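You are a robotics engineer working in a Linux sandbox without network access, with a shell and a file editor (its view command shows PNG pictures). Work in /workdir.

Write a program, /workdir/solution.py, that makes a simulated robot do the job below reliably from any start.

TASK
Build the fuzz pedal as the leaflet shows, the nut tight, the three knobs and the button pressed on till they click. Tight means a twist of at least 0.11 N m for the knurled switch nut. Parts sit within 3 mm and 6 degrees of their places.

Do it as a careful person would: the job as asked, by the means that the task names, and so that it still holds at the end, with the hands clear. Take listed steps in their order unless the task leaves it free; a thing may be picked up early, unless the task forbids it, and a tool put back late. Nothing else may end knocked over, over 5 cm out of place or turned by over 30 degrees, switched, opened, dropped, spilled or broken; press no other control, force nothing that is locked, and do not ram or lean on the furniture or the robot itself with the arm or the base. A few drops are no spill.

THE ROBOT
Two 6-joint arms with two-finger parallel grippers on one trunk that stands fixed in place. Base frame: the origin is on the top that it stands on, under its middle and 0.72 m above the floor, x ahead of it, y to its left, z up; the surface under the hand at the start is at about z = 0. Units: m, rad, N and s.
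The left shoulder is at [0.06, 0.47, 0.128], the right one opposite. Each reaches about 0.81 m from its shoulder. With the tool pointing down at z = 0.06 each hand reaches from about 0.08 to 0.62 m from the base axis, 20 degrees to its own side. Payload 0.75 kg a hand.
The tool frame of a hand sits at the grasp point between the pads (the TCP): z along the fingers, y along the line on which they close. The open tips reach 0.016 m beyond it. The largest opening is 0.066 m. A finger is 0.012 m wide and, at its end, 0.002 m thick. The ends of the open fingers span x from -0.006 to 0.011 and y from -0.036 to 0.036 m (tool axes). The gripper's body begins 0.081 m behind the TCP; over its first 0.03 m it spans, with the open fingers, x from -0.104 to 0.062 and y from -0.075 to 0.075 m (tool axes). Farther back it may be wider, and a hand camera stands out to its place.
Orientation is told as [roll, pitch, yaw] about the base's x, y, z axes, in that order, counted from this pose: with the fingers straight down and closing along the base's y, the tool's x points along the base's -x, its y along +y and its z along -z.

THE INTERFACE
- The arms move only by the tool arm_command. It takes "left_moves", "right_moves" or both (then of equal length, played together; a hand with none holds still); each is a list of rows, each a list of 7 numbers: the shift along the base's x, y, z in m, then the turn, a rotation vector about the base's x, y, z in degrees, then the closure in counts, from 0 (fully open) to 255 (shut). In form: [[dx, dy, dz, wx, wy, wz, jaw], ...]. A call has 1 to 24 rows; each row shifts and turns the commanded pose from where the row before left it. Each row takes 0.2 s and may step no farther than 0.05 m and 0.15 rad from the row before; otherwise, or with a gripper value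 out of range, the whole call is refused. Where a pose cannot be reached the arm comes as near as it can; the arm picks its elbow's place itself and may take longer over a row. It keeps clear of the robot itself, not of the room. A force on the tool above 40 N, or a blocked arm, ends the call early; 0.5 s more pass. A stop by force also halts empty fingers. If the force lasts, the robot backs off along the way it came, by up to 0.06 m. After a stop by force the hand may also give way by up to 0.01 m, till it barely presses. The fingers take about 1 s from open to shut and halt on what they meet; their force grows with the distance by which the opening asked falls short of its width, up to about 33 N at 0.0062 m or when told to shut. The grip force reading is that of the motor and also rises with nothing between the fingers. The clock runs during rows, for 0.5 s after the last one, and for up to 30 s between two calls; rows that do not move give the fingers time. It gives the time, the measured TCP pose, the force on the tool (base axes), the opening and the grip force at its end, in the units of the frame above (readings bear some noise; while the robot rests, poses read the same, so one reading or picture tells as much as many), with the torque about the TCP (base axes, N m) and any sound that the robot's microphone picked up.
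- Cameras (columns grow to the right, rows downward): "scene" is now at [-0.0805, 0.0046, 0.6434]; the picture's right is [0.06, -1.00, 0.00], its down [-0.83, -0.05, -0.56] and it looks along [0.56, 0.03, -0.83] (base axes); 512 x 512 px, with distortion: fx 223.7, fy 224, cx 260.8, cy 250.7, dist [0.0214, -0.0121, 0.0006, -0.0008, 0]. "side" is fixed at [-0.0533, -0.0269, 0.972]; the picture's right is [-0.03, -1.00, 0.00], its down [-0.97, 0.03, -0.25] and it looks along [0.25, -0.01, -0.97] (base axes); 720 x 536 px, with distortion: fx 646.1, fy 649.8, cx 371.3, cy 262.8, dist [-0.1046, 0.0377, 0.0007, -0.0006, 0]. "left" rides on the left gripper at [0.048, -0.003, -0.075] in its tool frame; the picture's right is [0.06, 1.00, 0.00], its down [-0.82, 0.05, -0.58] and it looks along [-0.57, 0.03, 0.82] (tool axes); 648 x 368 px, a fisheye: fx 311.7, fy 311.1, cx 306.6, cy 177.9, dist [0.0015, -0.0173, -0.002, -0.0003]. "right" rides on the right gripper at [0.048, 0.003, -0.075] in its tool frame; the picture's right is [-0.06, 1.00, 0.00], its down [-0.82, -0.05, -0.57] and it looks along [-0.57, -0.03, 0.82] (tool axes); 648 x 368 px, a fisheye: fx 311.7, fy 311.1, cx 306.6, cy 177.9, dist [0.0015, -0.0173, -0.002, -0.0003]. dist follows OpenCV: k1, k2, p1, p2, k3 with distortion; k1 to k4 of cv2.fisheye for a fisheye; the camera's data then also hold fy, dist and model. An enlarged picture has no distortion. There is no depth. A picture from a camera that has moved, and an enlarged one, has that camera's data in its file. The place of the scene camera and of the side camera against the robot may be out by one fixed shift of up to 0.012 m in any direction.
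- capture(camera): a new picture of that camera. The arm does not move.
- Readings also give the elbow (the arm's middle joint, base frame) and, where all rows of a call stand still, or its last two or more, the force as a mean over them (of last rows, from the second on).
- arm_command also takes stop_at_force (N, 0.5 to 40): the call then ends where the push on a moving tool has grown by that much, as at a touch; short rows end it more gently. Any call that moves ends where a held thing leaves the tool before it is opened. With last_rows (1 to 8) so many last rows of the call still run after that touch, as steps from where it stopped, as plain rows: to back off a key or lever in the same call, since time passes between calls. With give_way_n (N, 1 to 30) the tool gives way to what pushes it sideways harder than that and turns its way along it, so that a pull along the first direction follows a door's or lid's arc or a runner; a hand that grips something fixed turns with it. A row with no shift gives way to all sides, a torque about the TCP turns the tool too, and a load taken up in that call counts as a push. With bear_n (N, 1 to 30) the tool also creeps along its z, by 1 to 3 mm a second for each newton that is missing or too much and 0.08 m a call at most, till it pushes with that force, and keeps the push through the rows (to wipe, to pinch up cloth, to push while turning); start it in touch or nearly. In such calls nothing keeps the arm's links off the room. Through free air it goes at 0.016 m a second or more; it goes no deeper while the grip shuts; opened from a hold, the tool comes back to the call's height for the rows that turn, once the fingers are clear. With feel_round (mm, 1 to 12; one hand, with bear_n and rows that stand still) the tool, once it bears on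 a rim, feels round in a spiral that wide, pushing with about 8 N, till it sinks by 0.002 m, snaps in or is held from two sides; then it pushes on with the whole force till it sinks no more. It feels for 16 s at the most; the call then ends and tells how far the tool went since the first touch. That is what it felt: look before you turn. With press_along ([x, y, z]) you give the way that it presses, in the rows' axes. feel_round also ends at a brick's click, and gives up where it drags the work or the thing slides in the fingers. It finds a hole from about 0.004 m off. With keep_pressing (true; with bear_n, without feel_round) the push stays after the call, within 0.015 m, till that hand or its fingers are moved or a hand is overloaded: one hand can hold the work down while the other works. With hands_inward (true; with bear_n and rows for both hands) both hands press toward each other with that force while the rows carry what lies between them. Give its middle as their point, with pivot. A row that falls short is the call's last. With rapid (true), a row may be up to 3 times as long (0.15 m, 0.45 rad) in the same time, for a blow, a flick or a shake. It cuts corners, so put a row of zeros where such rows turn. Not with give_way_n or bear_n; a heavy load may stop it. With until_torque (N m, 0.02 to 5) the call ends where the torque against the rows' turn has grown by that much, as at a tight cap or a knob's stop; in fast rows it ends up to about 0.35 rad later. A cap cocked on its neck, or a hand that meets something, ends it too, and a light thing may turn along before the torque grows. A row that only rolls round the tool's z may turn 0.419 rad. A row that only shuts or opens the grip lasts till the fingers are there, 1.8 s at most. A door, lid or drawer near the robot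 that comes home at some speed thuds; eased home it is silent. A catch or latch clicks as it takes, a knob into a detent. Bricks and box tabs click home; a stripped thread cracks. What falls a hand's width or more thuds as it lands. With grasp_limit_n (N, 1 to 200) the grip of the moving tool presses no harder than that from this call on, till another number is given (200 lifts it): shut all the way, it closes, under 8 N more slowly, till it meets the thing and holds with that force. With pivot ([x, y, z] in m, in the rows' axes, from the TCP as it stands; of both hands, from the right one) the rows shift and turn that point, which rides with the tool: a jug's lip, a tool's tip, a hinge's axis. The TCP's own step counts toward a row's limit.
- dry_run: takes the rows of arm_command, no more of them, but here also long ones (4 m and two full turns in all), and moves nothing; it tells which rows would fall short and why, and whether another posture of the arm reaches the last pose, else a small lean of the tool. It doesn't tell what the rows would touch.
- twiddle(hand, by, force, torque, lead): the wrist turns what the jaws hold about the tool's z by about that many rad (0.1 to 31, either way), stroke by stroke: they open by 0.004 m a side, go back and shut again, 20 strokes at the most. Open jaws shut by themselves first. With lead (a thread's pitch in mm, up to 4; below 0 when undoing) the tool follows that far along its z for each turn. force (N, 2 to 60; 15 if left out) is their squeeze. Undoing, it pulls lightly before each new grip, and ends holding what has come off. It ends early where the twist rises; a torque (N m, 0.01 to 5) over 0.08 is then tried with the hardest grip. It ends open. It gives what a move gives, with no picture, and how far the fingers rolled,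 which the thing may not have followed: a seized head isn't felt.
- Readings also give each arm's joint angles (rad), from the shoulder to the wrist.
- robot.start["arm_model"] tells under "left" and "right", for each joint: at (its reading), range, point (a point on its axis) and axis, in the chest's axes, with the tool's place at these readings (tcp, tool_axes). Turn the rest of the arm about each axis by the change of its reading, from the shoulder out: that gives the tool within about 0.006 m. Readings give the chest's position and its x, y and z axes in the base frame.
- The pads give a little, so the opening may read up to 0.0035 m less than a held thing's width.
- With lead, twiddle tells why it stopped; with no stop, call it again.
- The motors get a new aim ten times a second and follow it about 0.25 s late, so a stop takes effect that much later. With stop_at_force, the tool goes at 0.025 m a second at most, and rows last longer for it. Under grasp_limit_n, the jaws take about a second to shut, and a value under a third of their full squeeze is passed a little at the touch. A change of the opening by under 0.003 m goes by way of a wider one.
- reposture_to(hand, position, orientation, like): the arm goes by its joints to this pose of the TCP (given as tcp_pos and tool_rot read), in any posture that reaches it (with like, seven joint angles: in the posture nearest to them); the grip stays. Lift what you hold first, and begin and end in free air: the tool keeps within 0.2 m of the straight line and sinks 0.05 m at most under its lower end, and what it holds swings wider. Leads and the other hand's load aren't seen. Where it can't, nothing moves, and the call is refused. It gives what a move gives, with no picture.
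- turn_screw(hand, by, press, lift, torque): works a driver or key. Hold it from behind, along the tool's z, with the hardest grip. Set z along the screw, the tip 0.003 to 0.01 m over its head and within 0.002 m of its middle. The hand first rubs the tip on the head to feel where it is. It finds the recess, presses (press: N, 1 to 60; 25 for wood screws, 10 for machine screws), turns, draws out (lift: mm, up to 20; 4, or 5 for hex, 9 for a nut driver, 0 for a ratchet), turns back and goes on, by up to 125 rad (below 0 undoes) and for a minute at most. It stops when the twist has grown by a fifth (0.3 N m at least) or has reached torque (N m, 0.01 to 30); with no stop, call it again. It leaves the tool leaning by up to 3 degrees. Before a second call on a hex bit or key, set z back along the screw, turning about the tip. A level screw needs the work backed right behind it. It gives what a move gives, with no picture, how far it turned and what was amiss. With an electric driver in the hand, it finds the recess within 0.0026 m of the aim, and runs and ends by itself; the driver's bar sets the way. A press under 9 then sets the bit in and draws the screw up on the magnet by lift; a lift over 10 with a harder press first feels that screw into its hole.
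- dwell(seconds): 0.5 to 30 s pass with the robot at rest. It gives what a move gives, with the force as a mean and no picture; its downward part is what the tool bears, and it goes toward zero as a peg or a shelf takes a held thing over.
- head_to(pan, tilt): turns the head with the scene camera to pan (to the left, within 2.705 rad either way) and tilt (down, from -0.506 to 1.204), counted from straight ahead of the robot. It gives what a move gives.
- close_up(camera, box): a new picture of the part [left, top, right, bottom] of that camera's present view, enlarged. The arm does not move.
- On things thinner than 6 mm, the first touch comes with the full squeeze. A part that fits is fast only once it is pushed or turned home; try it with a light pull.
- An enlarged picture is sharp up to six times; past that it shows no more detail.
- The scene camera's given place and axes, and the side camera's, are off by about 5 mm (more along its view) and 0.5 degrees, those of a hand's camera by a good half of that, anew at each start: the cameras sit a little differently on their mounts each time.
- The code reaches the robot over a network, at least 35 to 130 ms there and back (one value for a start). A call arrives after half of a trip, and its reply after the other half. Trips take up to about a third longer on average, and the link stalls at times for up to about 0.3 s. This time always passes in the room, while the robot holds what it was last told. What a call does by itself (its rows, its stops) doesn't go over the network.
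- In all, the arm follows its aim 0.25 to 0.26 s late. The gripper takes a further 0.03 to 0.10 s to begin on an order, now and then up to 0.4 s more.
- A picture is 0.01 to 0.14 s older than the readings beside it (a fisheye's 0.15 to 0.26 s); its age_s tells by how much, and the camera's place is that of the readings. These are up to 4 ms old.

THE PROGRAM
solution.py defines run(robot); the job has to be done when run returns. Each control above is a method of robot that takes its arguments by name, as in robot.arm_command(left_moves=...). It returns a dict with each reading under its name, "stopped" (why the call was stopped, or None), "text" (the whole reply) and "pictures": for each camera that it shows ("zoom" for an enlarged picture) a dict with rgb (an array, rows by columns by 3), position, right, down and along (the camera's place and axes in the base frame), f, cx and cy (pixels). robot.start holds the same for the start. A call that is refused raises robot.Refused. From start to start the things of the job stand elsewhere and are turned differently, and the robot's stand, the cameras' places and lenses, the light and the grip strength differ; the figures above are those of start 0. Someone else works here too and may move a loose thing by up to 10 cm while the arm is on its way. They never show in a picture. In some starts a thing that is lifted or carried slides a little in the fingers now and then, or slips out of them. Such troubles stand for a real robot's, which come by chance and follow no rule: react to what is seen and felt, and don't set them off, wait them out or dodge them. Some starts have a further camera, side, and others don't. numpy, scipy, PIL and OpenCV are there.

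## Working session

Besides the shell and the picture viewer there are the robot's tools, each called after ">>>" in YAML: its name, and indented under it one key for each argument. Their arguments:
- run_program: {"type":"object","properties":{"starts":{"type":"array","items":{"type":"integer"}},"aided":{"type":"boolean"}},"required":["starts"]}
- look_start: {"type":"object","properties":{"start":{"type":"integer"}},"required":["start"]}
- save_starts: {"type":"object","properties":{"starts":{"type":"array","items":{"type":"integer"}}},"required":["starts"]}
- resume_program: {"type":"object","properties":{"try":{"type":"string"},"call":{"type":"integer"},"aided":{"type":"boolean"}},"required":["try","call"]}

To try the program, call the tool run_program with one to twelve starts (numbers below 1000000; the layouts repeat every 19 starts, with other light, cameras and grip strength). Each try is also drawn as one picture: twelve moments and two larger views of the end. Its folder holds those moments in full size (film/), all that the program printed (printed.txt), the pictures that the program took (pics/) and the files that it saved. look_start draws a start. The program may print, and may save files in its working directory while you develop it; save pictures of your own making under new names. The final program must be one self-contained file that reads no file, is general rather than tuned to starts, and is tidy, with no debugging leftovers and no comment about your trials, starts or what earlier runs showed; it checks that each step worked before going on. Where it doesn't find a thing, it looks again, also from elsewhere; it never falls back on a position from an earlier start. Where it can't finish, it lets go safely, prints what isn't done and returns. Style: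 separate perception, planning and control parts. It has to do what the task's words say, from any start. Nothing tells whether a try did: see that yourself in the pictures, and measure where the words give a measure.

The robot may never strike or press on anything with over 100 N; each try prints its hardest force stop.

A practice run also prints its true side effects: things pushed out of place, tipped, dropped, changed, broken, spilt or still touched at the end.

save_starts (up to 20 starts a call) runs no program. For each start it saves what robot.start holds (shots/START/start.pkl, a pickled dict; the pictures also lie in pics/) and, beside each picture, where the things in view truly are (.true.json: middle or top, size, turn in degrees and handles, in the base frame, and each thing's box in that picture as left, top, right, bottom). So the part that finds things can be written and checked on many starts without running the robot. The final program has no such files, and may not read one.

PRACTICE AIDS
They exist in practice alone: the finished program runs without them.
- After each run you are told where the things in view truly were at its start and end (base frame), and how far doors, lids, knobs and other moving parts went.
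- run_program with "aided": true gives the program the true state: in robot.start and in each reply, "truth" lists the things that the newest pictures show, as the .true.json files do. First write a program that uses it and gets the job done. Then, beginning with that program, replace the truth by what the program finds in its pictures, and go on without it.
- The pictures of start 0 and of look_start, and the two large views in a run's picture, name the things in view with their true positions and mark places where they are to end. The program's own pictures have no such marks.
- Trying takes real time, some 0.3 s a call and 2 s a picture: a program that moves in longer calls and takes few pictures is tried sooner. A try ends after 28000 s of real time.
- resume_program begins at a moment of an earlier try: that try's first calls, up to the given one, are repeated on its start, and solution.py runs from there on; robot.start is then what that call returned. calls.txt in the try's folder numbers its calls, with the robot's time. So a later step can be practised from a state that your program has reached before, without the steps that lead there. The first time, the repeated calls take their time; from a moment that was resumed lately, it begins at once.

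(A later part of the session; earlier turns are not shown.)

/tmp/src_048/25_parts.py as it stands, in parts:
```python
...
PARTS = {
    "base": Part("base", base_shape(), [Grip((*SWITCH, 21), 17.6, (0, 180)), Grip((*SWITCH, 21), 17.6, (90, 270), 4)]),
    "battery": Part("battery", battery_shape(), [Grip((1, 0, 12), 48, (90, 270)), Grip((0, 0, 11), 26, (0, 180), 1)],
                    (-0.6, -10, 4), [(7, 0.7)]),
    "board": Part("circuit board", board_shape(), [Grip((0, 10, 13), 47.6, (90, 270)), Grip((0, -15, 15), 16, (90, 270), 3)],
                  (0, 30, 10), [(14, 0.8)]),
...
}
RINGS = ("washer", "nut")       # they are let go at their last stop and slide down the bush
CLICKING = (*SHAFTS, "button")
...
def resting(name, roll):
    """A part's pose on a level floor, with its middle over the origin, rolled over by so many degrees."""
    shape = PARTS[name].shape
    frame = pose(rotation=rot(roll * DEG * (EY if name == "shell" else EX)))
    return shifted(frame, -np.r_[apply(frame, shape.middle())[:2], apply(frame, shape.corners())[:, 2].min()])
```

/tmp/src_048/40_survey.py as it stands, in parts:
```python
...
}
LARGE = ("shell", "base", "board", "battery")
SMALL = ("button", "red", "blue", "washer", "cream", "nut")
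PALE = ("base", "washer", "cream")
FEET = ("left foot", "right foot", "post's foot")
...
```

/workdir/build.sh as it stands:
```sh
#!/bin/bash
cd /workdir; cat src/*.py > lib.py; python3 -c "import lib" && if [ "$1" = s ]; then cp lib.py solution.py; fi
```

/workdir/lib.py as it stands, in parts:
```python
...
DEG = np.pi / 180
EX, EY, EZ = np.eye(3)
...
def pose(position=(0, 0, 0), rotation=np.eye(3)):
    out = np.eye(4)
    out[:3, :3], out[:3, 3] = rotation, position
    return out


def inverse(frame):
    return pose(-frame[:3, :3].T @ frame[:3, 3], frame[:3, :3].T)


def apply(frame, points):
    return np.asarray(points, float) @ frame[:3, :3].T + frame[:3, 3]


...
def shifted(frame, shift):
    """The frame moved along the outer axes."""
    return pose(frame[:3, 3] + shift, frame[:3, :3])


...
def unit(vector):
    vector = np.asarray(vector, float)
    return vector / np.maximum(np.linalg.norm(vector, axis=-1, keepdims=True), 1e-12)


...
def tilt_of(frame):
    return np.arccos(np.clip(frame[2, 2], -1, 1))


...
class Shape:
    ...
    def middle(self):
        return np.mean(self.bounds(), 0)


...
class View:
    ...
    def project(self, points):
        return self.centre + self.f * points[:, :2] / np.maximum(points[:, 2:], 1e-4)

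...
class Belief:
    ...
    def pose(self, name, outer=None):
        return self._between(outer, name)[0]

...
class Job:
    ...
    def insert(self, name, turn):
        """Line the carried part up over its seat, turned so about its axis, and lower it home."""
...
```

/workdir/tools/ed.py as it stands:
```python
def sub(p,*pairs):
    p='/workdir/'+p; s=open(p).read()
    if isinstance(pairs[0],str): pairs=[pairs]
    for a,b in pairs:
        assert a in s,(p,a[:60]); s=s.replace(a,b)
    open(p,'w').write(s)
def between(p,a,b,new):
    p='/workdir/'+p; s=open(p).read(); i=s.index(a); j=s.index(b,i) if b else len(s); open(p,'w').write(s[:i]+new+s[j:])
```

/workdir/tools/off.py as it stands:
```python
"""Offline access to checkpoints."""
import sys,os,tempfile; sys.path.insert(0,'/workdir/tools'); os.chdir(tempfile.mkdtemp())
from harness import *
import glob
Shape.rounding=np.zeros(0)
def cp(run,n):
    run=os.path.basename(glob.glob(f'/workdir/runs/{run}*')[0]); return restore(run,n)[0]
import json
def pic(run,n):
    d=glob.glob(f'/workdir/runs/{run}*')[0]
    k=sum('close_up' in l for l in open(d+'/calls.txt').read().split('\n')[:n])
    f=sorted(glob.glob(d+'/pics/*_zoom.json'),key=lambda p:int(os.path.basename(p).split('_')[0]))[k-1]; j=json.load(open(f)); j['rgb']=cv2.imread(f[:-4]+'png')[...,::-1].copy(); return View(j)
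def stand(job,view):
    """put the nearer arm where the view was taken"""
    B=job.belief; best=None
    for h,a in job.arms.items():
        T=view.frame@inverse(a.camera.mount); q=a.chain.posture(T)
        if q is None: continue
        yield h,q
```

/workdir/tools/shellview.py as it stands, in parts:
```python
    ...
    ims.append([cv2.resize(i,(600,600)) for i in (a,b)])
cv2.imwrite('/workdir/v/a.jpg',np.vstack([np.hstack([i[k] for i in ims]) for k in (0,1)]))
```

>>> run_program:
  starts: [100,101,102,103,104,105,106,107,108,109]

```text
start 100: the program ran to its end; ended at 793 s after 611 calls; force stops 0; side effects: none; picture: runs/048_start100/film.png
truly, at the start (base frame, m): pedal base middle [0.158, 0.067, 0.029], turned 103.0 degrees; block battery middle [0.158, 0.26, 0.015], turned -31.0 degrees; circuit board middle [0.306, 0.436, 0.017], turned 84.0 degrees; pedal shell middle [0.355, 0.174, 0.014], turned -51.0 degrees; nylon washer middle [0.21, -0.07, 0.017], turned -90.0 degrees; knurled switch nut middle [0.237, -0.308, 0.004], turned 110.0 degrees; footswitch button middle [0.38, -0.112, 0.006], turned 159.0 degrees; blue pedal knob middle [0.281, -0.253, 0.008], turned 70.0 degrees; red pedal knob middle [0.154, -0.118, 0.008], turned 124.0 degrees; cream pedal knob middle [0.249, -0.045, 0.016], turned -81.0 degrees; boom microphone middle [0.43, -0.12, 0.287], turned 90.0 degrees; knob board middle [0.24, -0.125, 0.008], turned -90.0 degrees; case board middle [0.252, 0.302, 0.008], turned -85.0 degrees; pedal leaflet middle [0.554, 0.03, 0.133], turned -90.0 degrees; pickup leaflet middle [0.554, 0.455, 0.133], turned -90.0 degrees
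truly, at the end (base frame, m): pedal base middle [0.181, 0.014, 0.029], turned 89.0 degrees; block battery middle [0.191, 0.013, 0.014], turned 89.0 degrees; circuit board middle [0.151, 0.014, 0.028], turned 88.0 degrees; pedal shell middle [0.181, 0.014, 0.019], turned 88.0 degrees; nylon washer middle [0.22, 0.012, 0.035], turned -14.0 degrees; knurled switch nut middle [0.22, 0.013, 0.04], turned 107.0 degrees; footswitch button middle [0.22, 0.013, 0.056], turned -68.0 degrees; blue pedal knob middle [0.165, 0.014, 0.043], turned 87.0 degrees; red pedal knob middle [0.14, -0.001, 0.043], turned 89.0 degrees; cream pedal knob middle [0.141, 0.031, 0.043], turned 87.0 degrees; case board middle [0.252, 0.302, 0.008], turned -85.0 degrees; pickup leaflet middle [0.554, 0.455, 0.133], turned -90.0 degrees; boom microphone middle [0.43, -0.12, 0.287], turned 90.0 degrees; knob board middle [0.24, -0.125, 0.008], turned -90.0 degrees
the pedal is built

start 101: the program ran to its end; ended at 849 s after 632 calls; force stops 0; side effects: none; picture: runs/048_start101/film.png
truly, at the start (base frame, m): pedal base middle [0.326, 0.065, 0.029], turned 138.0 degrees; block battery middle [0.131, 0.06, 0.009], turned 62.0 degrees; circuit board middle [0.304, 0.207, 0.025], turned -75.0 degrees; pedal shell middle [0.291, 0.361, 0.022], turned -26.0 degrees; nylon washer middle [0.26, -0.07, 0.017], turned -90.0 degrees; knurled switch nut middle [0.466, 0.084, 0.004], turned 133.0 degrees; footswitch button middle [0.433, -0.031, 0.006], turned -133.0 degrees; blue pedal knob middle [0.369, -0.029, 0.008], turned -40.0 degrees; red pedal knob middle [0.215, -0.264, 0.008], turned -27.0 degrees; cream pedal knob middle [0.397, -0.098, 0.008], turned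 55.0 degrees; boom microphone middle [0.48, -0.12, 0.287], turned 90.0 degrees; knob board middle [0.29, -0.125, 0.008], turned -90.0 degrees; case board middle [0.353, 0.292, 0.008], turned -87.0 degrees; pedal leaflet middle [0.604, 0.03, 0.133], turned -90.0 degrees; pickup leaflet middle [0.604, 0.455, 0.133], turned -90.0 degrees
truly, at the end (base frame, m): pedal base middle [0.184, -0.005, 0.029], turned 143.0 degrees; block battery middle [0.19, 0.002, 0.014], turned 144.0 degrees; circuit board middle [0.165, -0.029, 0.028], turned 142.0 degrees; pedal shell middle [0.183, -0.005, 0.019], turned 141.0 degrees; nylon washer middle [0.208, 0.027, 0.035], turned -7.0 degrees; knurled switch nut middle [0.207, 0.026, 0.04], turned -8.0 degrees; footswitch button middle [0.207, 0.026, 0.056], turned -97.0 degrees; blue pedal knob middle [0.174, -0.018, 0.043], turned 142.0 degrees; red pedal knob middle [0.172, -0.047, 0.043], turned 142.0 degrees; cream pedal knob middle [0.146, -0.027, 0.043], turned 142.0 degrees; case board middle [0.353, 0.292, 0.008], turned -87.0 degrees; pickup leaflet middle [0.604, 0.455, 0.133], turned -90.0 degrees; knob board middle [0.29, -0.125, 0.008], turned -90.0 degrees; boom microphone middle [0.48, -0.12, 0.287], turned 90.0 degrees
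the pedal is built

start 102: the program ran to its end; ended at 764 s after 604 calls; force stops 0; side effects: none; picture: runs/048_start102/film.png
truly, at the start (base frame, m): pedal base middle [0.178, 0.052, 0.029], turned 90.0 degrees; block battery middle [0.088, 0.135, 0.009], turned -50.0 degrees; circuit board middle [0.408, 0.085, 0.017], turned -43.0 degrees; pedal shell middle [0.386, 0.374, 0.022], turned 46.0 degrees; nylon washer middle [0.26, -0.07, 0.017], turned -90.0 degrees; knurled switch nut middle [0.348, 0.004, 0.004], turned -123.0 degrees; footswitch button middle [0.363, -0.078, 0.011], turned 101.0 degrees; blue pedal knob middle [0.202, -0.136, 0.008], turned 125.0 degrees; red pedal knob middle [0.212, 0.119, 0.008], turned -166.0 degrees; cream pedal knob middle [0.297, -0.262, 0.008], turned 99.0 degrees; boom microphone middle [0.48, -0.12, 0.287], turned 90.0 degrees; knob board middle [0.29, -0.125, 0.008], turned -90.0 degrees; case board middle [0.346, 0.278, 0.008], turned -110.0 degrees; pedal leaflet middle [0.604, 0.03, 0.133], turned -90.0 degrees
truly, at the end (base frame, m): pedal base middle [0.18, 0.052, 0.029], turned 85.0 degrees; block battery middle [0.189, 0.05, 0.014], turned 85.0 degrees; circuit board middle [0.15, 0.055, 0.028], turned 84.0 degrees; pedal shell middle [0.18, 0.053, 0.019], turned 83.0 degrees; nylon washer middle [0.219, 0.048, 0.035], turned 106.0 degrees; knurled switch nut middle [0.218, 0.049, 0.04], turned 86.0 degrees; footswitch button middle [0.218, 0.049, 0.056], turned 145.0 degrees; blue pedal knob middle [0.164, 0.054, 0.043], turned 84.0 degrees; red pedal knob middle [0.138, 0.041, 0.043], turned 84.0 degrees; cream pedal knob middle [0.142, 0.072, 0.043], turned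 84.0 degrees; case board middle [0.346, 0.278, 0.008], turned -110.0 degrees; pickup leaflet middle [0.604, 0.455, 0.133], turned -90.0 degrees; knob board middle [0.288, -0.13, 0.008], turned -91.0 degrees; boom microphone middle [0.48, -0.12, 0.287], turned 90.0 degrees
the pedal is built

start 103: the program ran to its end; ended at 892 s after 686 calls; force stops 0; side effects: none; picture: runs/048_start103/film.png
truly, at the start (base frame, m): pedal base middle [0.314, 0.055, 0.029], turned -152.0 degrees; block battery middle [0.104, 0.095, 0.009], turned -155.0 degrees; circuit board middle [0.192, 0.108, 0.017], turned 180.0 degrees; pedal shell middle [0.273, 0.262, 0.022], turned 115.0 degrees; nylon washer middle [0.26, -0.07, 0.017], turned -90.0 degrees; knurled switch nut middle [0.228, 0.017, 0.004], turned 165.0 degrees; footswitch button middle [0.213, -0.254, 0.006], turned -121.0 degrees; blue pedal knob middle [0.327, -0.137, 0.016], turned 60.0 degrees; red pedal knob middle [0.457, -0.082, 0.008], turned -104.0 degrees; cream pedal knob middle [0.403, 0.027, 0.008], turned -77.0 degrees; boom microphone middle [0.48, -0.12, 0.287], turned 90.0 degrees; case board middle [0.358, 0.251, 0.008], turned -103.0 degrees; pedal leaflet middle [0.604, 0.03, 0.133], turned -90.0 degrees; knob board middle [0.29, -0.125, 0.008], turned -90.0 degrees
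truly, at the end (base frame, m): pedal base middle [0.181, -0.008, 0.029], turned 178.0 degrees; block battery middle [0.181, 0.001, 0.014], turned 178.0 degrees; circuit board middle [0.18, -0.038, 0.028], turned 177.0 degrees; pedal shell middle [0.18, -0.008, 0.019], turned 177.0 degrees; nylon washer middle [0.182, 0.03, 0.035], turned 86.0 degrees; knurled switch nut middle [0.182, 0.031, 0.04], turned -23.0 degrees; footswitch button middle [0.182, 0.031, 0.056], turned -78.0 degrees; blue pedal knob middle [0.181, -0.024, 0.043], turned 177.0 degrees; red pedal knob middle [0.195, -0.049, 0.043], turned 179.0 degrees; cream pedal knob middle [0.163, -0.047, 0.043], turned 177.0 degrees; case board middle [0.358, 0.251, 0.008], turned -103.0 degrees; pickup leaflet middle [0.604, 0.455, 0.133], turned -90.0 degrees; knob board middle [0.29, -0.126, 0.008], turned -90.0 degrees; boom microphone middle [0.48, -0.12, 0.287], turned 90.0 degrees
the base is slipping; trying again
the base has left the fingers
the left hand was stopped in row 9 (left hand): the held thing left the tool; the commanded pose is now the measured one; trying again
the battery has left the fingers
the pedal is built

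start 104: the program ran to its end; ended at 1007 s after 729 calls; force stops 0; side effects: none; picture: runs/048_start104/film.png
truly, at the start (base frame, m): pedal base middle [0.268, 0.052, 0.029], turned -17.0 degrees; block battery middle [0.299, 0.275, 0.017], turned 43.0 degrees; circuit board middle [0.427, 0.071, 0.017], turned -94.0 degrees; pedal shell middle [0.429, 0.226, 0.019], turned -34.0 degrees; nylon washer middle [0.26, -0.07, 0.017], turned -90.0 degrees; knurled switch nut middle [0.42, -0.097, 0.004], turned -111.0 degrees; footswitch button middle [0.406, -0.011, 0.006], turned 7.0 degrees; blue pedal knob middle [0.361, -0.257, 0.008], turned 50.0 degrees; red pedal knob middle [0.207, -0.053, 0.008], turned -19.0 degrees; cream pedal knob middle [0.231, -0.275, 0.008], turned -159.0 degrees; boom microphone middle [0.48, -0.12, 0.287], turned 90.0 degrees; knob board middle [0.29, -0.125, 0.008], turned -90.0 degrees; case board middle [0.325, 0.276, 0.008], turned -124.0 degrees; pedal leaflet middle [0.604, 0.03, 0.133], turned -90.0 degrees
truly, at the end (base frame, m): pedal base middle [0.191, 0.01, 0.029], turned 99.0 degrees; block battery middle [0.201, 0.012, 0.014], turned 99.0 degrees; circuit board middle [0.162, 0.006, 0.028], turned 99.0 degrees; pedal shell middle [0.192, 0.011, 0.019], turned 98.0 degrees; nylon washer middle [0.23, 0.016, 0.035], turned 62.0 degrees; knurled switch nut middle [0.23, 0.017, 0.04], turned -170.0 degrees; footswitch button middle [0.23, 0.017, 0.056], turned 30.0 degrees; blue pedal knob middle [0.176, 0.008, 0.043], turned 99.0 degrees; red pedal knob middle [0.155, -0.011, 0.043], turned 100.0 degrees; cream pedal knob middle [0.15, 0.02, 0.043], turned 100.0 degrees; case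 board middle [0.325, 0.276, 0.008], turned -124.0 degrees; pickup leaflet middle [0.604, 0.455, 0.133], turned -90.0 degrees; knob board middle [0.29, -0.125, 0.008], turned -90.0 degrees; boom microphone middle [0.48, -0.12, 0.287], turned 90.0 degrees
the cream knob is not where it was seen; trying again
the pedal is built

start 105: the program ran to its end; ended at 923 s after 705 calls; force stops 0; side effects: none; picture: runs/048_start105/film.png
truly, at the start (base frame, m): pedal base middle [0.317, 0.095, 0.029], turned 97.0 degrees; block battery middle [0.199, 0.125, 0.009], turned -19.0 degrees; circuit board middle [0.459, 0.234, 0.021], turned -79.0 degrees; pedal shell middle [0.297, 0.379, 0.022], turned 82.0 degrees; nylon washer middle [0.26, -0.07, 0.017], turned -90.0 degrees; knurled switch nut middle [0.144, 0.002, 0.004], turned -174.0 degrees; footswitch button middle [0.356, 0.023, 0.006], turned -26.0 degrees; blue pedal knob middle [0.087, -0.142, 0.008], turned -48.0 degrees; red pedal knob middle [0.332, -0.268, 0.008], turned -45.0 degrees; cream pedal knob middle [0.474, -0.16, 0.008], turned -25.0 degrees; boom microphone middle [0.48, -0.12, 0.287], turned 90.0 degrees; knob board middle [0.29, -0.125, 0.008], turned -90.0 degrees; case board middle [0.333, 0.31, 0.008], turned -79.0 degrees; pedal leaflet middle [0.604, 0.03, 0.133], turned -90.0 degrees; pickup leaflet middle [0.604, 0.455, 0.133], turned -90.0 degrees
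truly, at the end (base frame, m): pedal base middle [0.249, 0.016, 0.029], turned 87.0 degrees; block battery middle [0.258, 0.015, 0.014], turned 88.0 degrees; circuit board middle [0.218, 0.018, 0.028], turned 87.0 degrees; pedal shell middle [0.249, 0.016, 0.019], turned 87.0 degrees; nylon washer middle [0.288, 0.014, 0.035], turned 42.0 degrees; knurled switch nut middle [0.288, 0.014, 0.04], turned -135.0 degrees; footswitch button middle [0.288, 0.014, 0.056], turned -29.0 degrees; blue pedal knob middle [0.232, 0.017, 0.043], turned 87.0 degrees; red pedal knob middle [0.207, 0.003, 0.043], turned 89.0 degrees; cream pedal knob middle [0.209, 0.035, 0.043], turned 87.0 degrees; case board middle [0.333, 0.31, 0.008], turned -79.0 degrees; pickup leaflet middle [0.604, 0.455, 0.133], turned -90.0 degrees; knob board middle [0.29, -0.125, 0.008], turned -90.0 degrees; boom microphone middle [0.48, -0.12, 0.287], turned 90.0 degrees
the base is not where it was seen; trying again
the pedal is built

start 106: the program ran to its end; ended at 880 s after 659 calls; force stops 0; side effects: none; picture: runs/048_start106/film.png
truly, at the start (base frame, m): pedal base middle [0.383, -0.111, 0.029], turned -92.0 degrees; block battery middle [0.371, -0.009, 0.009], turned -164.0 degrees; circuit board middle [0.216, 0.059, 0.017], turned -46.0 degrees; pedal shell middle [0.263, 0.38, 0.02], turned -86.0 degrees; nylon washer middle [0.21, -0.12, 0.017], turned -90.0 degrees; knurled switch nut middle [0.191, -0.312, 0.004], turned 54.0 degrees; footswitch button middle [0.185, -0.269, 0.01], turned -3.0 degrees; blue pedal knob middle [0.114, 0.045, 0.008], turned -180.0 degrees; red pedal knob middle [0.386, -0.276, 0.008], turned 155.0 degrees;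 cream pedal knob middle [0.374, -0.203, 0.008], turned -161.0 degrees; boom microphone middle [0.43, -0.17, 0.287], turned 90.0 degrees; knob board middle [0.24, -0.175, 0.008], turned -90.0 degrees; pedal leaflet middle [0.554, -0.02, 0.133], turned -90.0 degrees; case board middle [0.251, 0.259, 0.008], turned -97.0 degrees
truly, at the end (base frame, m): pedal base middle [0.183, -0.027, 0.029], turned 88.0 degrees; block battery middle [0.193, -0.025, 0.014], turned 88.0 degrees; circuit board middle [0.153, -0.025, 0.028], turned 87.0 degrees; pedal shell middle [0.184, -0.026, 0.019], turned 87.0 degrees; nylon washer middle [0.222, -0.028, 0.035], turned 124.0 degrees; knurled switch nut middle [0.222, -0.028, 0.04], turned -61.0 degrees; footswitch button middle [0.222, -0.028, 0.056], turned 77.0 degrees; blue pedal knob middle [0.167, -0.026, 0.043], turned 87.0 degrees; red pedal knob middle [0.142, -0.04, 0.043], turned 87.0 degrees; cream pedal knob middle [0.144, -0.008, 0.043], turned 87.0 degrees; case board middle [0.251, 0.259, 0.008], turned -97.0 degrees; pickup leaflet middle [0.554, 0.405, 0.133], turned -90.0 degrees; boom microphone middle [0.43, -0.17, 0.287], turned 90.0 degrees; knob board middle [0.24, -0.175, 0.008], turned -90.0 degrees
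the pedal is built

start 107: the program ran to its end; ended at 969 s after 679 calls; force stops 0; side effects: none; picture: runs/048_start107/film.png
truly, at the start (base frame, m): pedal base middle [0.098, 0.104, 0.029], turned 115.0 degrees; block battery middle [0.31, -0.021, 0.009], turned -54.0 degrees; circuit board middle [0.167, -0.008, 0.017], turned 180.0 degrees; pedal shell middle [0.318, 0.334, 0.021], turned -66.0 degrees; nylon washer middle [0.16, -0.07, 0.017], turned -90.0 degrees; knurled switch nut middle [0.162, -0.27, 0.004], turned -133.0 degrees; footswitch button middle [0.307, -0.266, 0.006], turned -71.0 degrees; blue pedal knob middle [0.233, 0.034, 0.008], turned -97.0 degrees; red pedal knob middle [0.301, 0.121, 0.008], turned -46.0 degrees; cream pedal knob middle [0.198, 0.048, 0.008], turned 166.0 degrees; boom microphone middle [0.38, -0.12, 0.287], turned 90.0 degrees; pedal leaflet middle [0.504, 0.03, 0.133], turned -90.0 degrees; case board middle [0.215, 0.29, 0.008], turned -90.0 degrees; knob board middle [0.19, -0.125, 0.008], turned -90.0 degrees; pickup leaflet middle [0.504, 0.455, 0.133], turned -90.0 degrees
truly, at the end (base frame, m): pedal base middle [0.164, 0.119, 0.029], turned 123.0 degrees; block battery middle [0.172, 0.124, 0.014], turned 123.0 degrees; circuit board middle [0.138, 0.104, 0.028], turned 122.0 degrees; pedal shell middle [0.163, 0.119, 0.019], turned 121.0 degrees; nylon washer middle [0.197, 0.14, 0.035], turned 58.0 degrees; knurled switch nut middle [0.196, 0.14, 0.04], turned 81.0 degrees; footswitch button middle [0.196, 0.14, 0.056], turned -130.0 degrees; blue pedal knob middle [0.15, 0.111, 0.043], turned 121.0 degrees; red pedal knob middle [0.138, 0.085, 0.043], turned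 123.0 degrees; cream pedal knob middle [0.121, 0.112, 0.043], turned 122.0 degrees; pickup leaflet middle [0.504, 0.455, 0.133], turned -90.0 degrees; case board middle [0.215, 0.29, 0.008], turned -90.0 degrees; boom microphone middle [0.38, -0.12, 0.287], turned 90.0 degrees; knob board middle [0.19, -0.125, 0.008], turned -90.0 degrees
the base is not where it was seen; trying again
the pedal is built

start 108: the program ran to its end; ended at 1307 s after 604 calls; force stops 0; side effects: none; picture: runs/048_start108/film.png
truly, at the start (base frame, m): pedal base middle [0.389, -0.106, 0.029], turned -169.0 degrees; block battery middle [0.093, 0.039, 0.009], turned 11.0 degrees; circuit board middle [0.333, 0.199, 0.025], turned 100.0 degrees; pedal shell middle [0.2, 0.36, 0.022], turned 178.0 degrees; nylon washer middle [0.21, -0.07, 0.017], turned -90.0 degrees; knurled switch nut middle [0.309, 0.077, 0.004], turned -133.0 degrees; footswitch button middle [0.073, 0.099, 0.006], turned -158.0 degrees; blue pedal knob middle [0.123, 0.161, 0.008], turned 29.0 degrees; red pedal knob middle [0.301, -0.258, 0.008], turned -31.0 degrees; cream pedal knob middle [0.256, 0.078, 0.008], turned 91.0 degrees; boom microphone middle [0.43, -0.12, 0.287], turned 90.0 degrees; knob board middle [0.24, -0.125, 0.008], turned -90.0 degrees; pedal leaflet middle [0.554, 0.03, 0.133], turned -90.0 degrees; case board middle [0.255, 0.28, 0.008], turned -90.0 degrees; pickup leaflet middle [0.554, 0.455, 0.133], turned -90.0 degrees
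truly, at the end (base frame, m): pedal base middle [0.155, 0.055, 0.029], turned 46.0 degrees; block battery middle [0.164, 0.049, 0.014], turned 46.0 degrees; circuit board middle [0.272, 0.109, 0.018], turned -121.0 degrees; pedal shell middle [0.2, 0.36, 0.022], turned 178.0 degrees; nylon washer middle [0.21, -0.07, 0.017], turned -90.0 degrees; knurled switch nut middle [0.394, 0.059, 0.004], turned -128.0 degrees; footswitch button middle [0.073, 0.099, 0.006], turned -158.0 degrees; blue pedal knob middle [0.123, 0.161, 0.008], turned 29.0 degrees; red pedal knob middle [0.301, -0.258, 0.008], turned -31.0 degrees; cream pedal knob middle [0.256, 0.078, 0.008], turned 91.0 degrees; case board middle [0.255, 0.28, 0.008], turned -90.0 degrees; pickup leaflet middle [0.554, 0.455, 0.133], turned -90.0 degrees; boom microphone middle [0.43, -0.12, 0.287], turned 90.0 degrees; knob board middle [0.24, -0.125, 0.008], turned -90.0 degrees
the base is slipping; trying again
the base has left the fingers
the left hand was stopped in row 11 (left hand): the held thing left the tool; the commanded pose is now the measured one; trying again
the circuit board has left the fingers
the circuit board is nowhere to be seen; trying again
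the circuit board is nowhere to be seen; trying again
the circuit board is nowhere to be seen; trying again
the circuit board is nowhere to be seen; trying again
the circuit board is nowhere to be seen; trying again
the circuit board is nowhere to be seen; trying again
the circuit board is nowhere to be seen; trying again
the circuit board is nowhere to be seen; trying again
the circuit board is nowhere to be seen; trying again
the circuit board is nowhere to be seen; trying again
not done: base, circuit board, shell, washer, nut, red knob, cream knob, blue knob, button

start 109: the program ran to its end; ended at 797 s after 606 calls; force stops 0; side effects: none; picture: runs/048_start109/film.png
truly, at the start (base frame, m): pedal base middle [0.14, 0.016, 0.029], turned 93.0 degrees; block battery middle [0.351, 0.147, 0.009], turned -118.0 degrees; circuit board middle [0.325, -0.066, 0.017], turned -62.0 degrees; pedal shell middle [0.132, 0.202, 0.022], turned -23.0 degrees; nylon washer middle [0.15, -0.12, 0.017], turned -86.0 degrees; knurled switch nut middle [0.292, -0.214, 0.004], turned 29.0 degrees; footswitch button middle [0.141, -0.191, 0.014], turned 42.0 degrees; blue pedal knob middle [0.086, -0.053, 0.008], turned -82.0 degrees; red pedal knob middle [0.223, 0.099, 0.008], turned 120.0 degrees; cream pedal knob middle [0.114, -0.288, 0.008], turned 163.0 degrees; boom microphone middle [0.38, -0.17, 0.287], turned 90.0 degrees; pedal leaflet middle [0.504, -0.02, 0.133], turned -90.0 degrees; case board middle [0.205, 0.23, 0.008], turned -90.0 degrees; knob board middle [0.183, -0.173, 0.008], turned -86.0 degrees; pickup leaflet middle [0.504, 0.405, 0.133], turned -90.0 degrees
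truly, at the end (base frame, m): pedal base middle [0.207, -0.009, 0.029], turned 84.0 degrees; block battery middle [0.218, -0.01, 0.014], turned 84.0 degrees; circuit board middle [0.178, -0.006, 0.028], turned 84.0 degrees; pedal shell middle [0.208, -0.008, 0.019], turned 84.0 degrees; nylon washer middle [0.247, -0.012, 0.035], turned -132.0 degrees; knurled switch nut middle [0.246, -0.013, 0.04], turned -70.0 degrees; footswitch button middle [0.246, -0.013, 0.056], turned 142.0 degrees; blue pedal knob middle [0.192, -0.007, 0.043], turned 84.0 degrees; red pedal knob middle [0.166, -0.02, 0.043], turned 83.0 degrees; cream pedal knob middle [0.17, 0.011, 0.043], turned 84.0 degrees; pickup leaflet middle [0.504, 0.405, 0.133], turned -90.0 degrees; case board middle [0.205, 0.23, 0.008], turned -90.0 degrees; boom microphone middle [0.38, -0.17, 0.287], turned 90.0 degrees; knob board middle [0.183, -0.173, 0.008], turned -86.0 degrees
the pedal is built
```

```bash
cd /workdir; ls runs/048_start108; ls runs/048_start108/pics | grep png | wc -l; awk '{printf "%s:%s ", $1, substr($4,1,3)}' runs/048_start108/calls.txt | cut -c1-2400; head -3 runs/048_start108/calls.txt
```

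```text
calls.txt
film
film.png
pics
printed.txt
solution.py
306
1:hea 2:cap 3:clo 4:arm 5:arm 6:arm 7:arm 8:arm 9:arm 10:arm 11:hea 12:cap 13:clo 14:clo 15:clo 16:clo 17:clo 18:clo 19:clo 20:clo 21:clo 22:arm 23:clo 24:clo 25:arm 26:arm 27:arm 28:clo 29:clo 30:arm 31:arm 32:clo 33:clo 34:clo 35:clo 36:clo 37:clo 38:clo 39:clo 40:arm 41:arm 42:clo 43:clo 44:arm 45:clo 46:arm 47:arm 48:clo 49:arm 50:arm 51:arm 52:arm 53:arm 54:arm 55:arm 56:arm 57:arm 58:arm 59:arm 60:clo 61:clo 62:clo 63:clo 64:clo 65:clo 66:clo 67:clo 68:arm 69:clo 70:arm 71:clo 72:arm 73:arm 74:clo 75:arm 76:arm 77:arm 78:arm 79:clo 80:arm 81:clo 82:clo 83:arm 84:arm 85:arm 86:arm 87:arm 88:arm 89:arm 90:arm 91:arm 92:arm 93:clo 94:clo 95:arm 96:clo 97:arm 98:arm 99:clo 100:clo 101:arm 102:clo 103:arm 104:clo 105:arm 106:arm 107:clo 108:arm 109:arm 110:arm 111:arm 112:clo 113:arm 114:clo 115:arm 116:arm 117:arm 118:arm 119:arm 120:arm 121:arm 122:arm 123:arm 124:clo 125:arm 126:arm 127:clo 128:arm 129:clo 130:arm 131:arm 132:clo 133:arm 134:arm 135:clo 136:arm 137:arm 138:clo 139:clo 140:arm 141:arm 142:clo 143:clo 144:arm 145:clo 146:arm 147:arm 148:arm 149:arm 150:arm 151:arm 152:arm 153:clo 154:clo 155:arm 156:arm 157:arm 158:clo 159:clo 160:arm 161:clo 162:arm 163:clo 164:arm 165:arm 166:clo 167:arm 168:arm 169:clo 170:arm 171:arm 172:arm 173:arm 174:arm 175:clo 176:clo 177:clo 178:clo 179:clo 180:clo 181:clo 182:clo 183:arm 184:clo 185:arm 186:clo 187:arm 188:clo 189:arm 190:clo 191:arm 192:clo 193:arm 194:arm 195:arm 196:clo 197:arm 198:clo 199:arm 200:clo 201:arm 202:clo 203:arm 204:clo 205:arm 206:arm 207:arm 208:arm 209:clo 210:clo 211:clo 212:clo 213:clo 214:clo 215:clo 216:clo 217:arm 218:clo 219:arm 220:clo 221:arm 222:clo 223:arm 224:clo 225:arm 226:clo 227:arm 228:arm 229:arm 230:clo 231:arm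 232:clo 233:arm 234:clo 235:arm 236:clo 237:arm 238:clo 239:arm 240:arm 241:arm 242:arm 243:hea 244:cap 245:clo 246:clo 247:clo 248:clo 249:clo 250:clo 251:clo 252:clo 253:clo 254:arm 255:clo 256:clo 257:arm 258:arm 259:clo 260:arm 261:clo 262:clo 263:clo 264:clo 265:clo 266:clo 267:clo 268:clo 269:arm 270:clo 271:arm 272:clo 273:arm 274:clo 275:arm 276:clo 277:arm 278:clo 279:arm 280:arm 281:arm 282:clo 283:arm 284:clo 285:arm 286:clo 287:arm 288:clo 289:arm 290:clo 291:arm 292:arm 293:arm 294:arm 295:clo 296:clo 297:clo 298:clo 299:clo 300:clo 301:clo 302:clo 303:arm 304:clo 305:arm 306:clo 307:arm 308:clo 309:arm 310:clo 311:arm 312:clo 313:arm 314:
1 1.2 s head_to
2 1.3 s capture
3 1.4 s close_up
```

View /workdir/runs/048_start108/film.png

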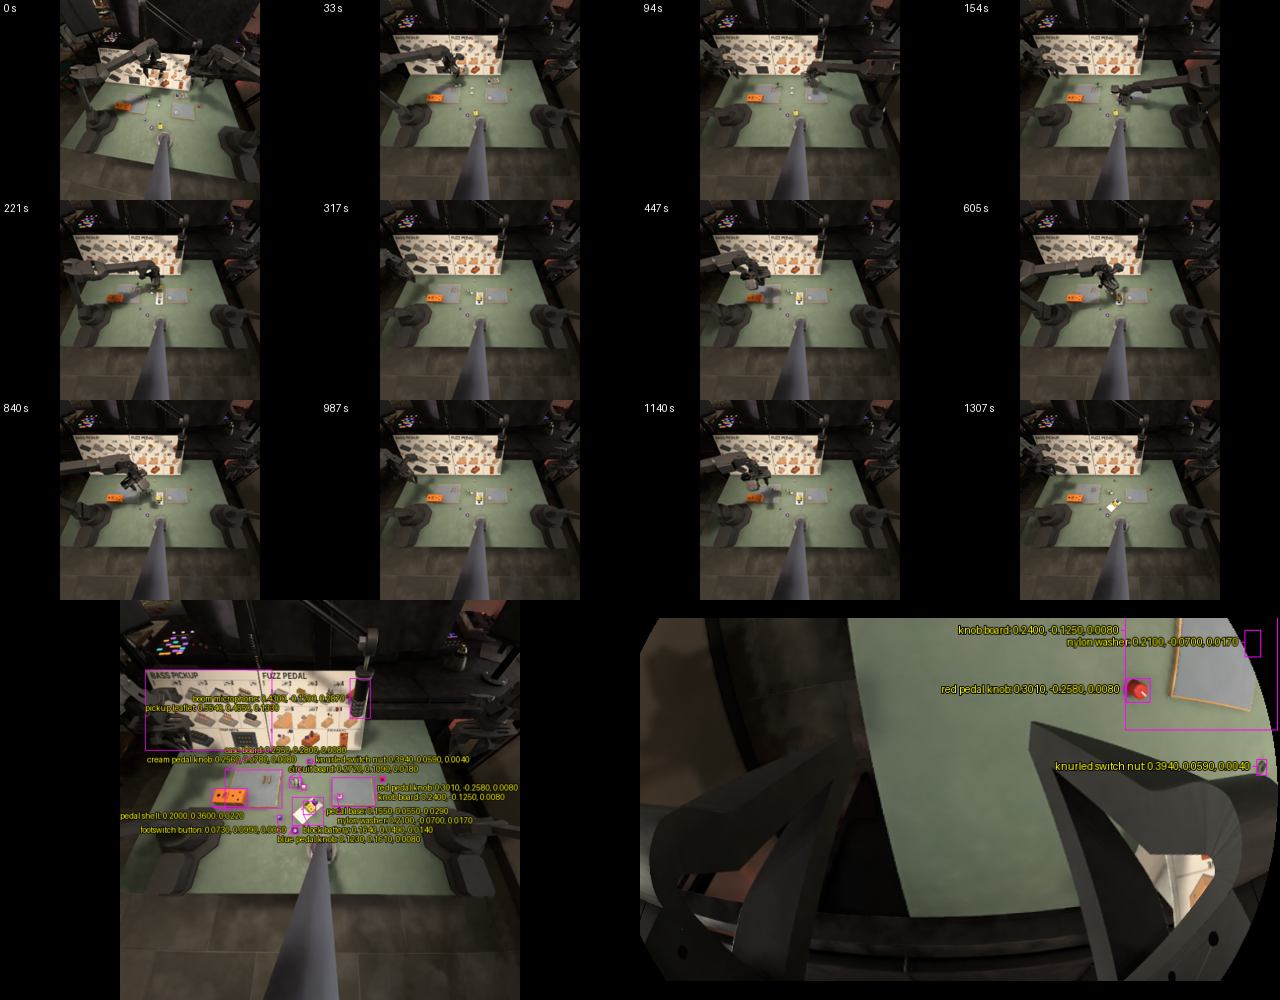

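```bash
cd /workdir && cat > /tmp/k.py <<'E'
import sys; sys.path.insert(0,'/workdir/tools')
from off import *
tiles=[]
for n in list(range(175,183))+[184,186,188,190,192,196,198,200,202,204]:
    v=pic('048_start108',n); p=v.project(apply(inverse(v.frame),[[.272,.109,.018]]))[0].astype(int)
    if (p>0).all() and (p<v.size).all():
        r=110; im=cv2.copyMakeBorder(v.rgb[...,::-1],r,r,r,r,0)[p[1]:p[1]+2*r,p[0]:p[0]+2*r]; im=cv2.resize(im,(440,440),interpolation=cv2.INTER_CUBIC)
        cv2.putText(im,str(n),(2,14),0,.5,(0,255,255),1); tiles.append(im)
while len(tiles)%3: tiles.append(tiles[0]*0)
cv2.imwrite('/workdir/v/a.jpg',np.vstack([np.hstack(tiles[i:i+3]) for i in range(0,len(tiles),3)]))
E
python3 /tmp/k.py
```

```text
(no output)
```

View /workdir/v/a.jpg

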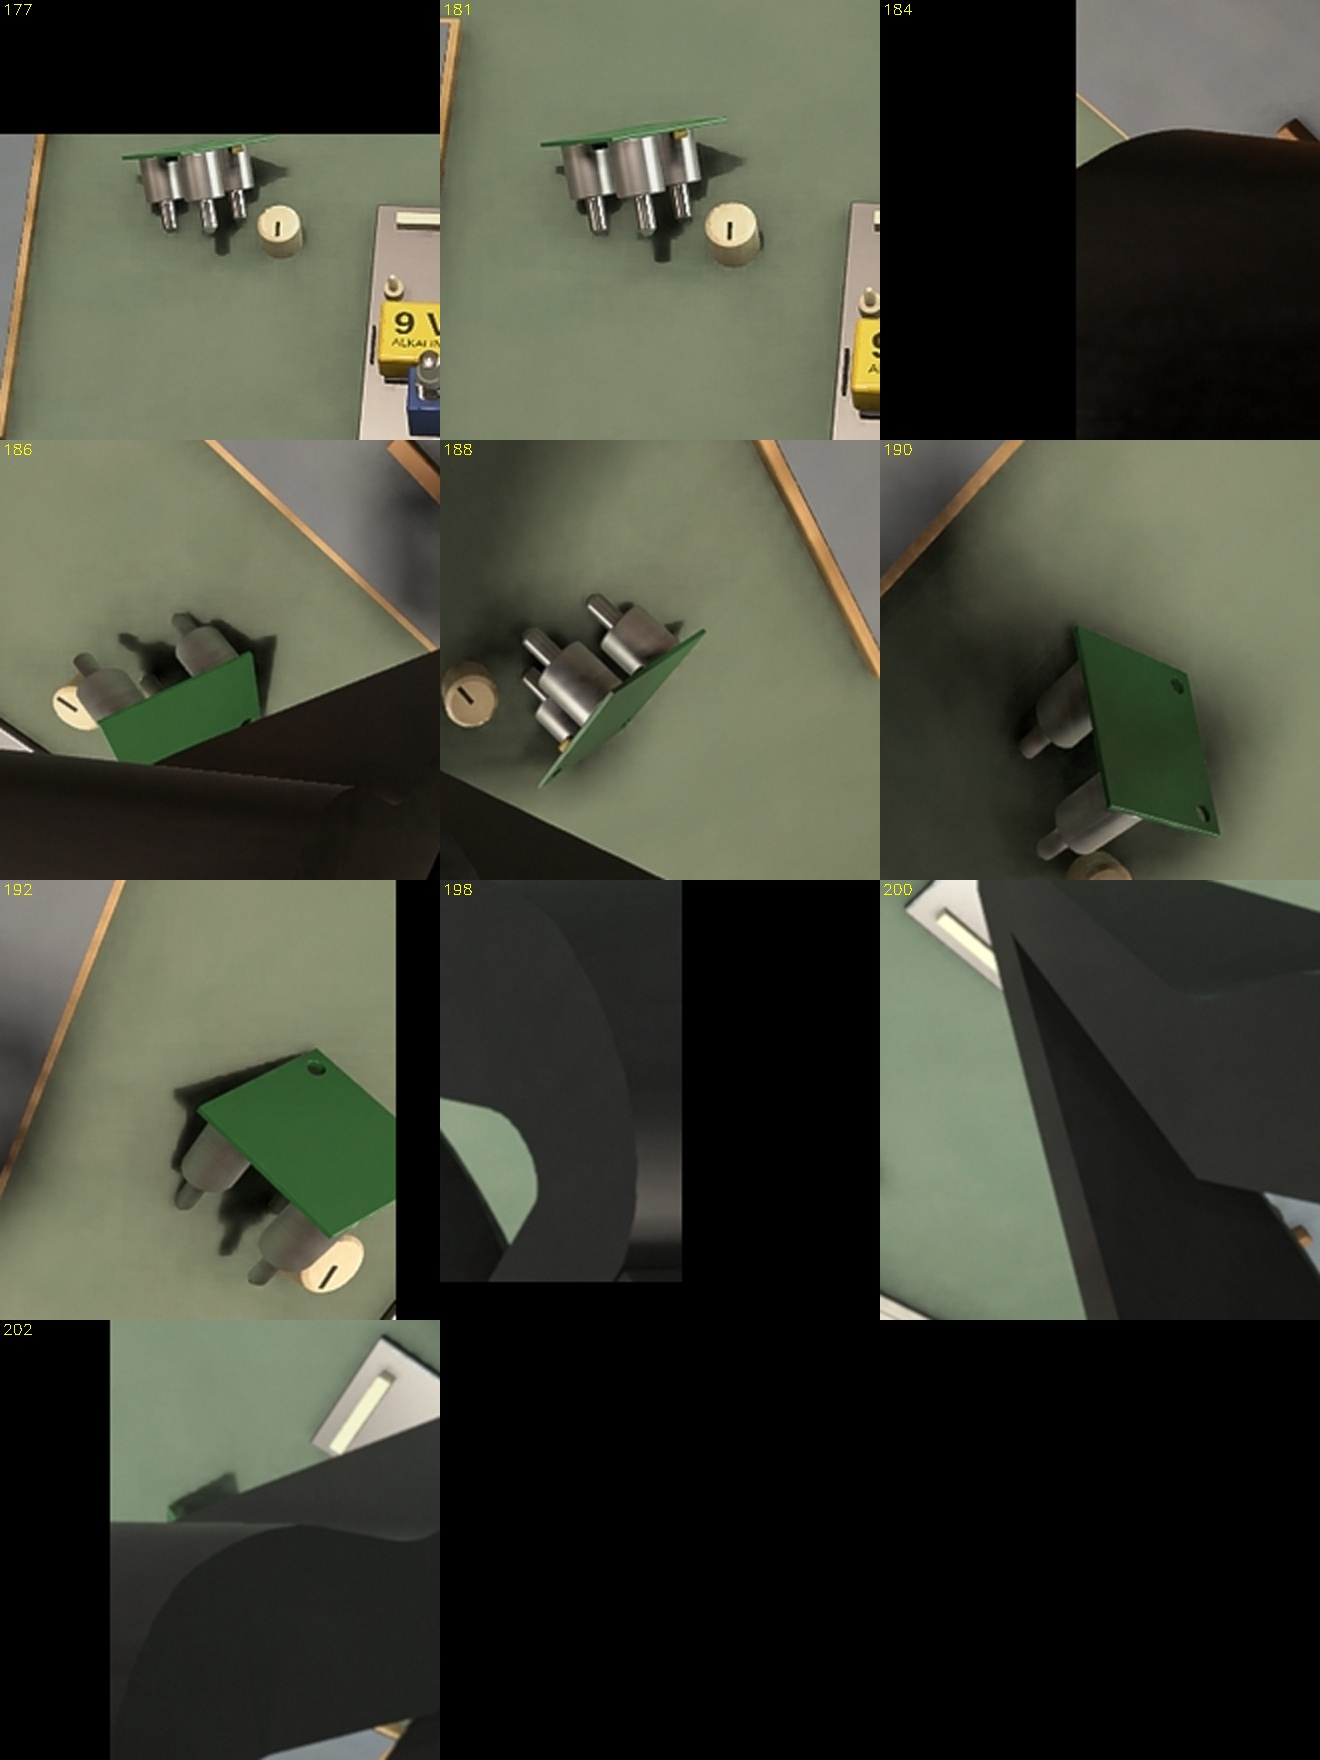

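```bash
cd /workdir && mkdir -p keep && cp -r src keep/src_048 && cp solution.py keep/solution_048.py && grep -n "resting(" src/*.py tools/*.py; cat tools/t_survey.py tools/drop.sh; grep -E "== step (board|battery|shell|base|red)" runs/045_start57/log.txt
```

```text
src/25_parts.py:219:def resting(name, roll):
src/45_eyes.py:153:            candidates = [back @ turned @ resting(name, roll) for turned in spun(under, turns)]
src/80_steps.py:303:                on_side = resting(name, 90)
src/80_steps.py:304:                sides = [on_side, resting(name, -90)] if name in LARGE else spun(on_side, range(0, 360, 45))
import sys,re; sys.path.insert(0,'/workdir/tools')
from off import *
from multiprocessing import Pool
def table(f):
    vs,cam=pickle.load(open(f,'rb'))
    return TableMap([View(dict(rgb=r,f=ff,cx=c[0],cy=c[1],position=T[:3,3],right=T[:3,0],down=T[:3,1],along=T[:3,2])) for r,ff,c,T in vs],cam)
def one(d):
    cv2.setNumThreads(1); run=os.path.basename(d)
    maps=sorted(int(f[4:-4]) for f in os.listdir(d) if f.startswith('map_'))
    if not maps or not os.path.exists(f'{d}/cp_{maps[0]}.pkl'): return run+' -'
    job=restore(run,maps[0])[0]; B=job.belief; old={n:B.pose(n) for n in PARTS if n in B.shapes}
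    for n in PARTS: B.shapes.pop(n,None)
    t=time.process_time(); job.survey.update(table(f'{d}/map_{maps[0]}.pkl')); bad=[]
    for n in PARTS:
        if (n in B.shapes)!=(n in old): bad.append(f'{n} {"new" if n in B.shapes else "LOST"}')
        elif n in old:
            e=mmdeg(offset(old[n],B.pose(n)))
            if np.abs(e).max()>4: bad.append(f'{n} {e} tilt {tilt_of(old[n])/DEG:.0f}->{tilt_of(B.pose(n))/DEG:.0f}')
    return f'{run} {time.process_time()-t:.0f}s {bad}'
if __name__=='__main__':
    with Pool(2) as p:
        for l in p.imap(one,sorted(sum((glob.glob(f'/workdir/runs/{r}*') for r in sys.argv[1:]),[]))): print(l)
#!/bin/bash
cd /workdir; ./build.sh || exit 1
cat > solution.py <<F
import sys; sys.path.insert(0,'/workdir/tools')
from harness import *
def run(robot):
    LIMIT[0]=1600
    for n in ${1:-PARTS}: DROP[n]=int(RNG.integers(0,3))
    dev_run(robot)
F
[0] == step base t=0
[19] == step base t=16
[36] == step base t=56
[43] == step battery t=87
[53] == step battery t=110
[76] == step board t=134
[88] == step board t=162
[114] == step shell t=193
[125] == step shell t=215
[512] == step red t=668
[525] == step red t=692
```

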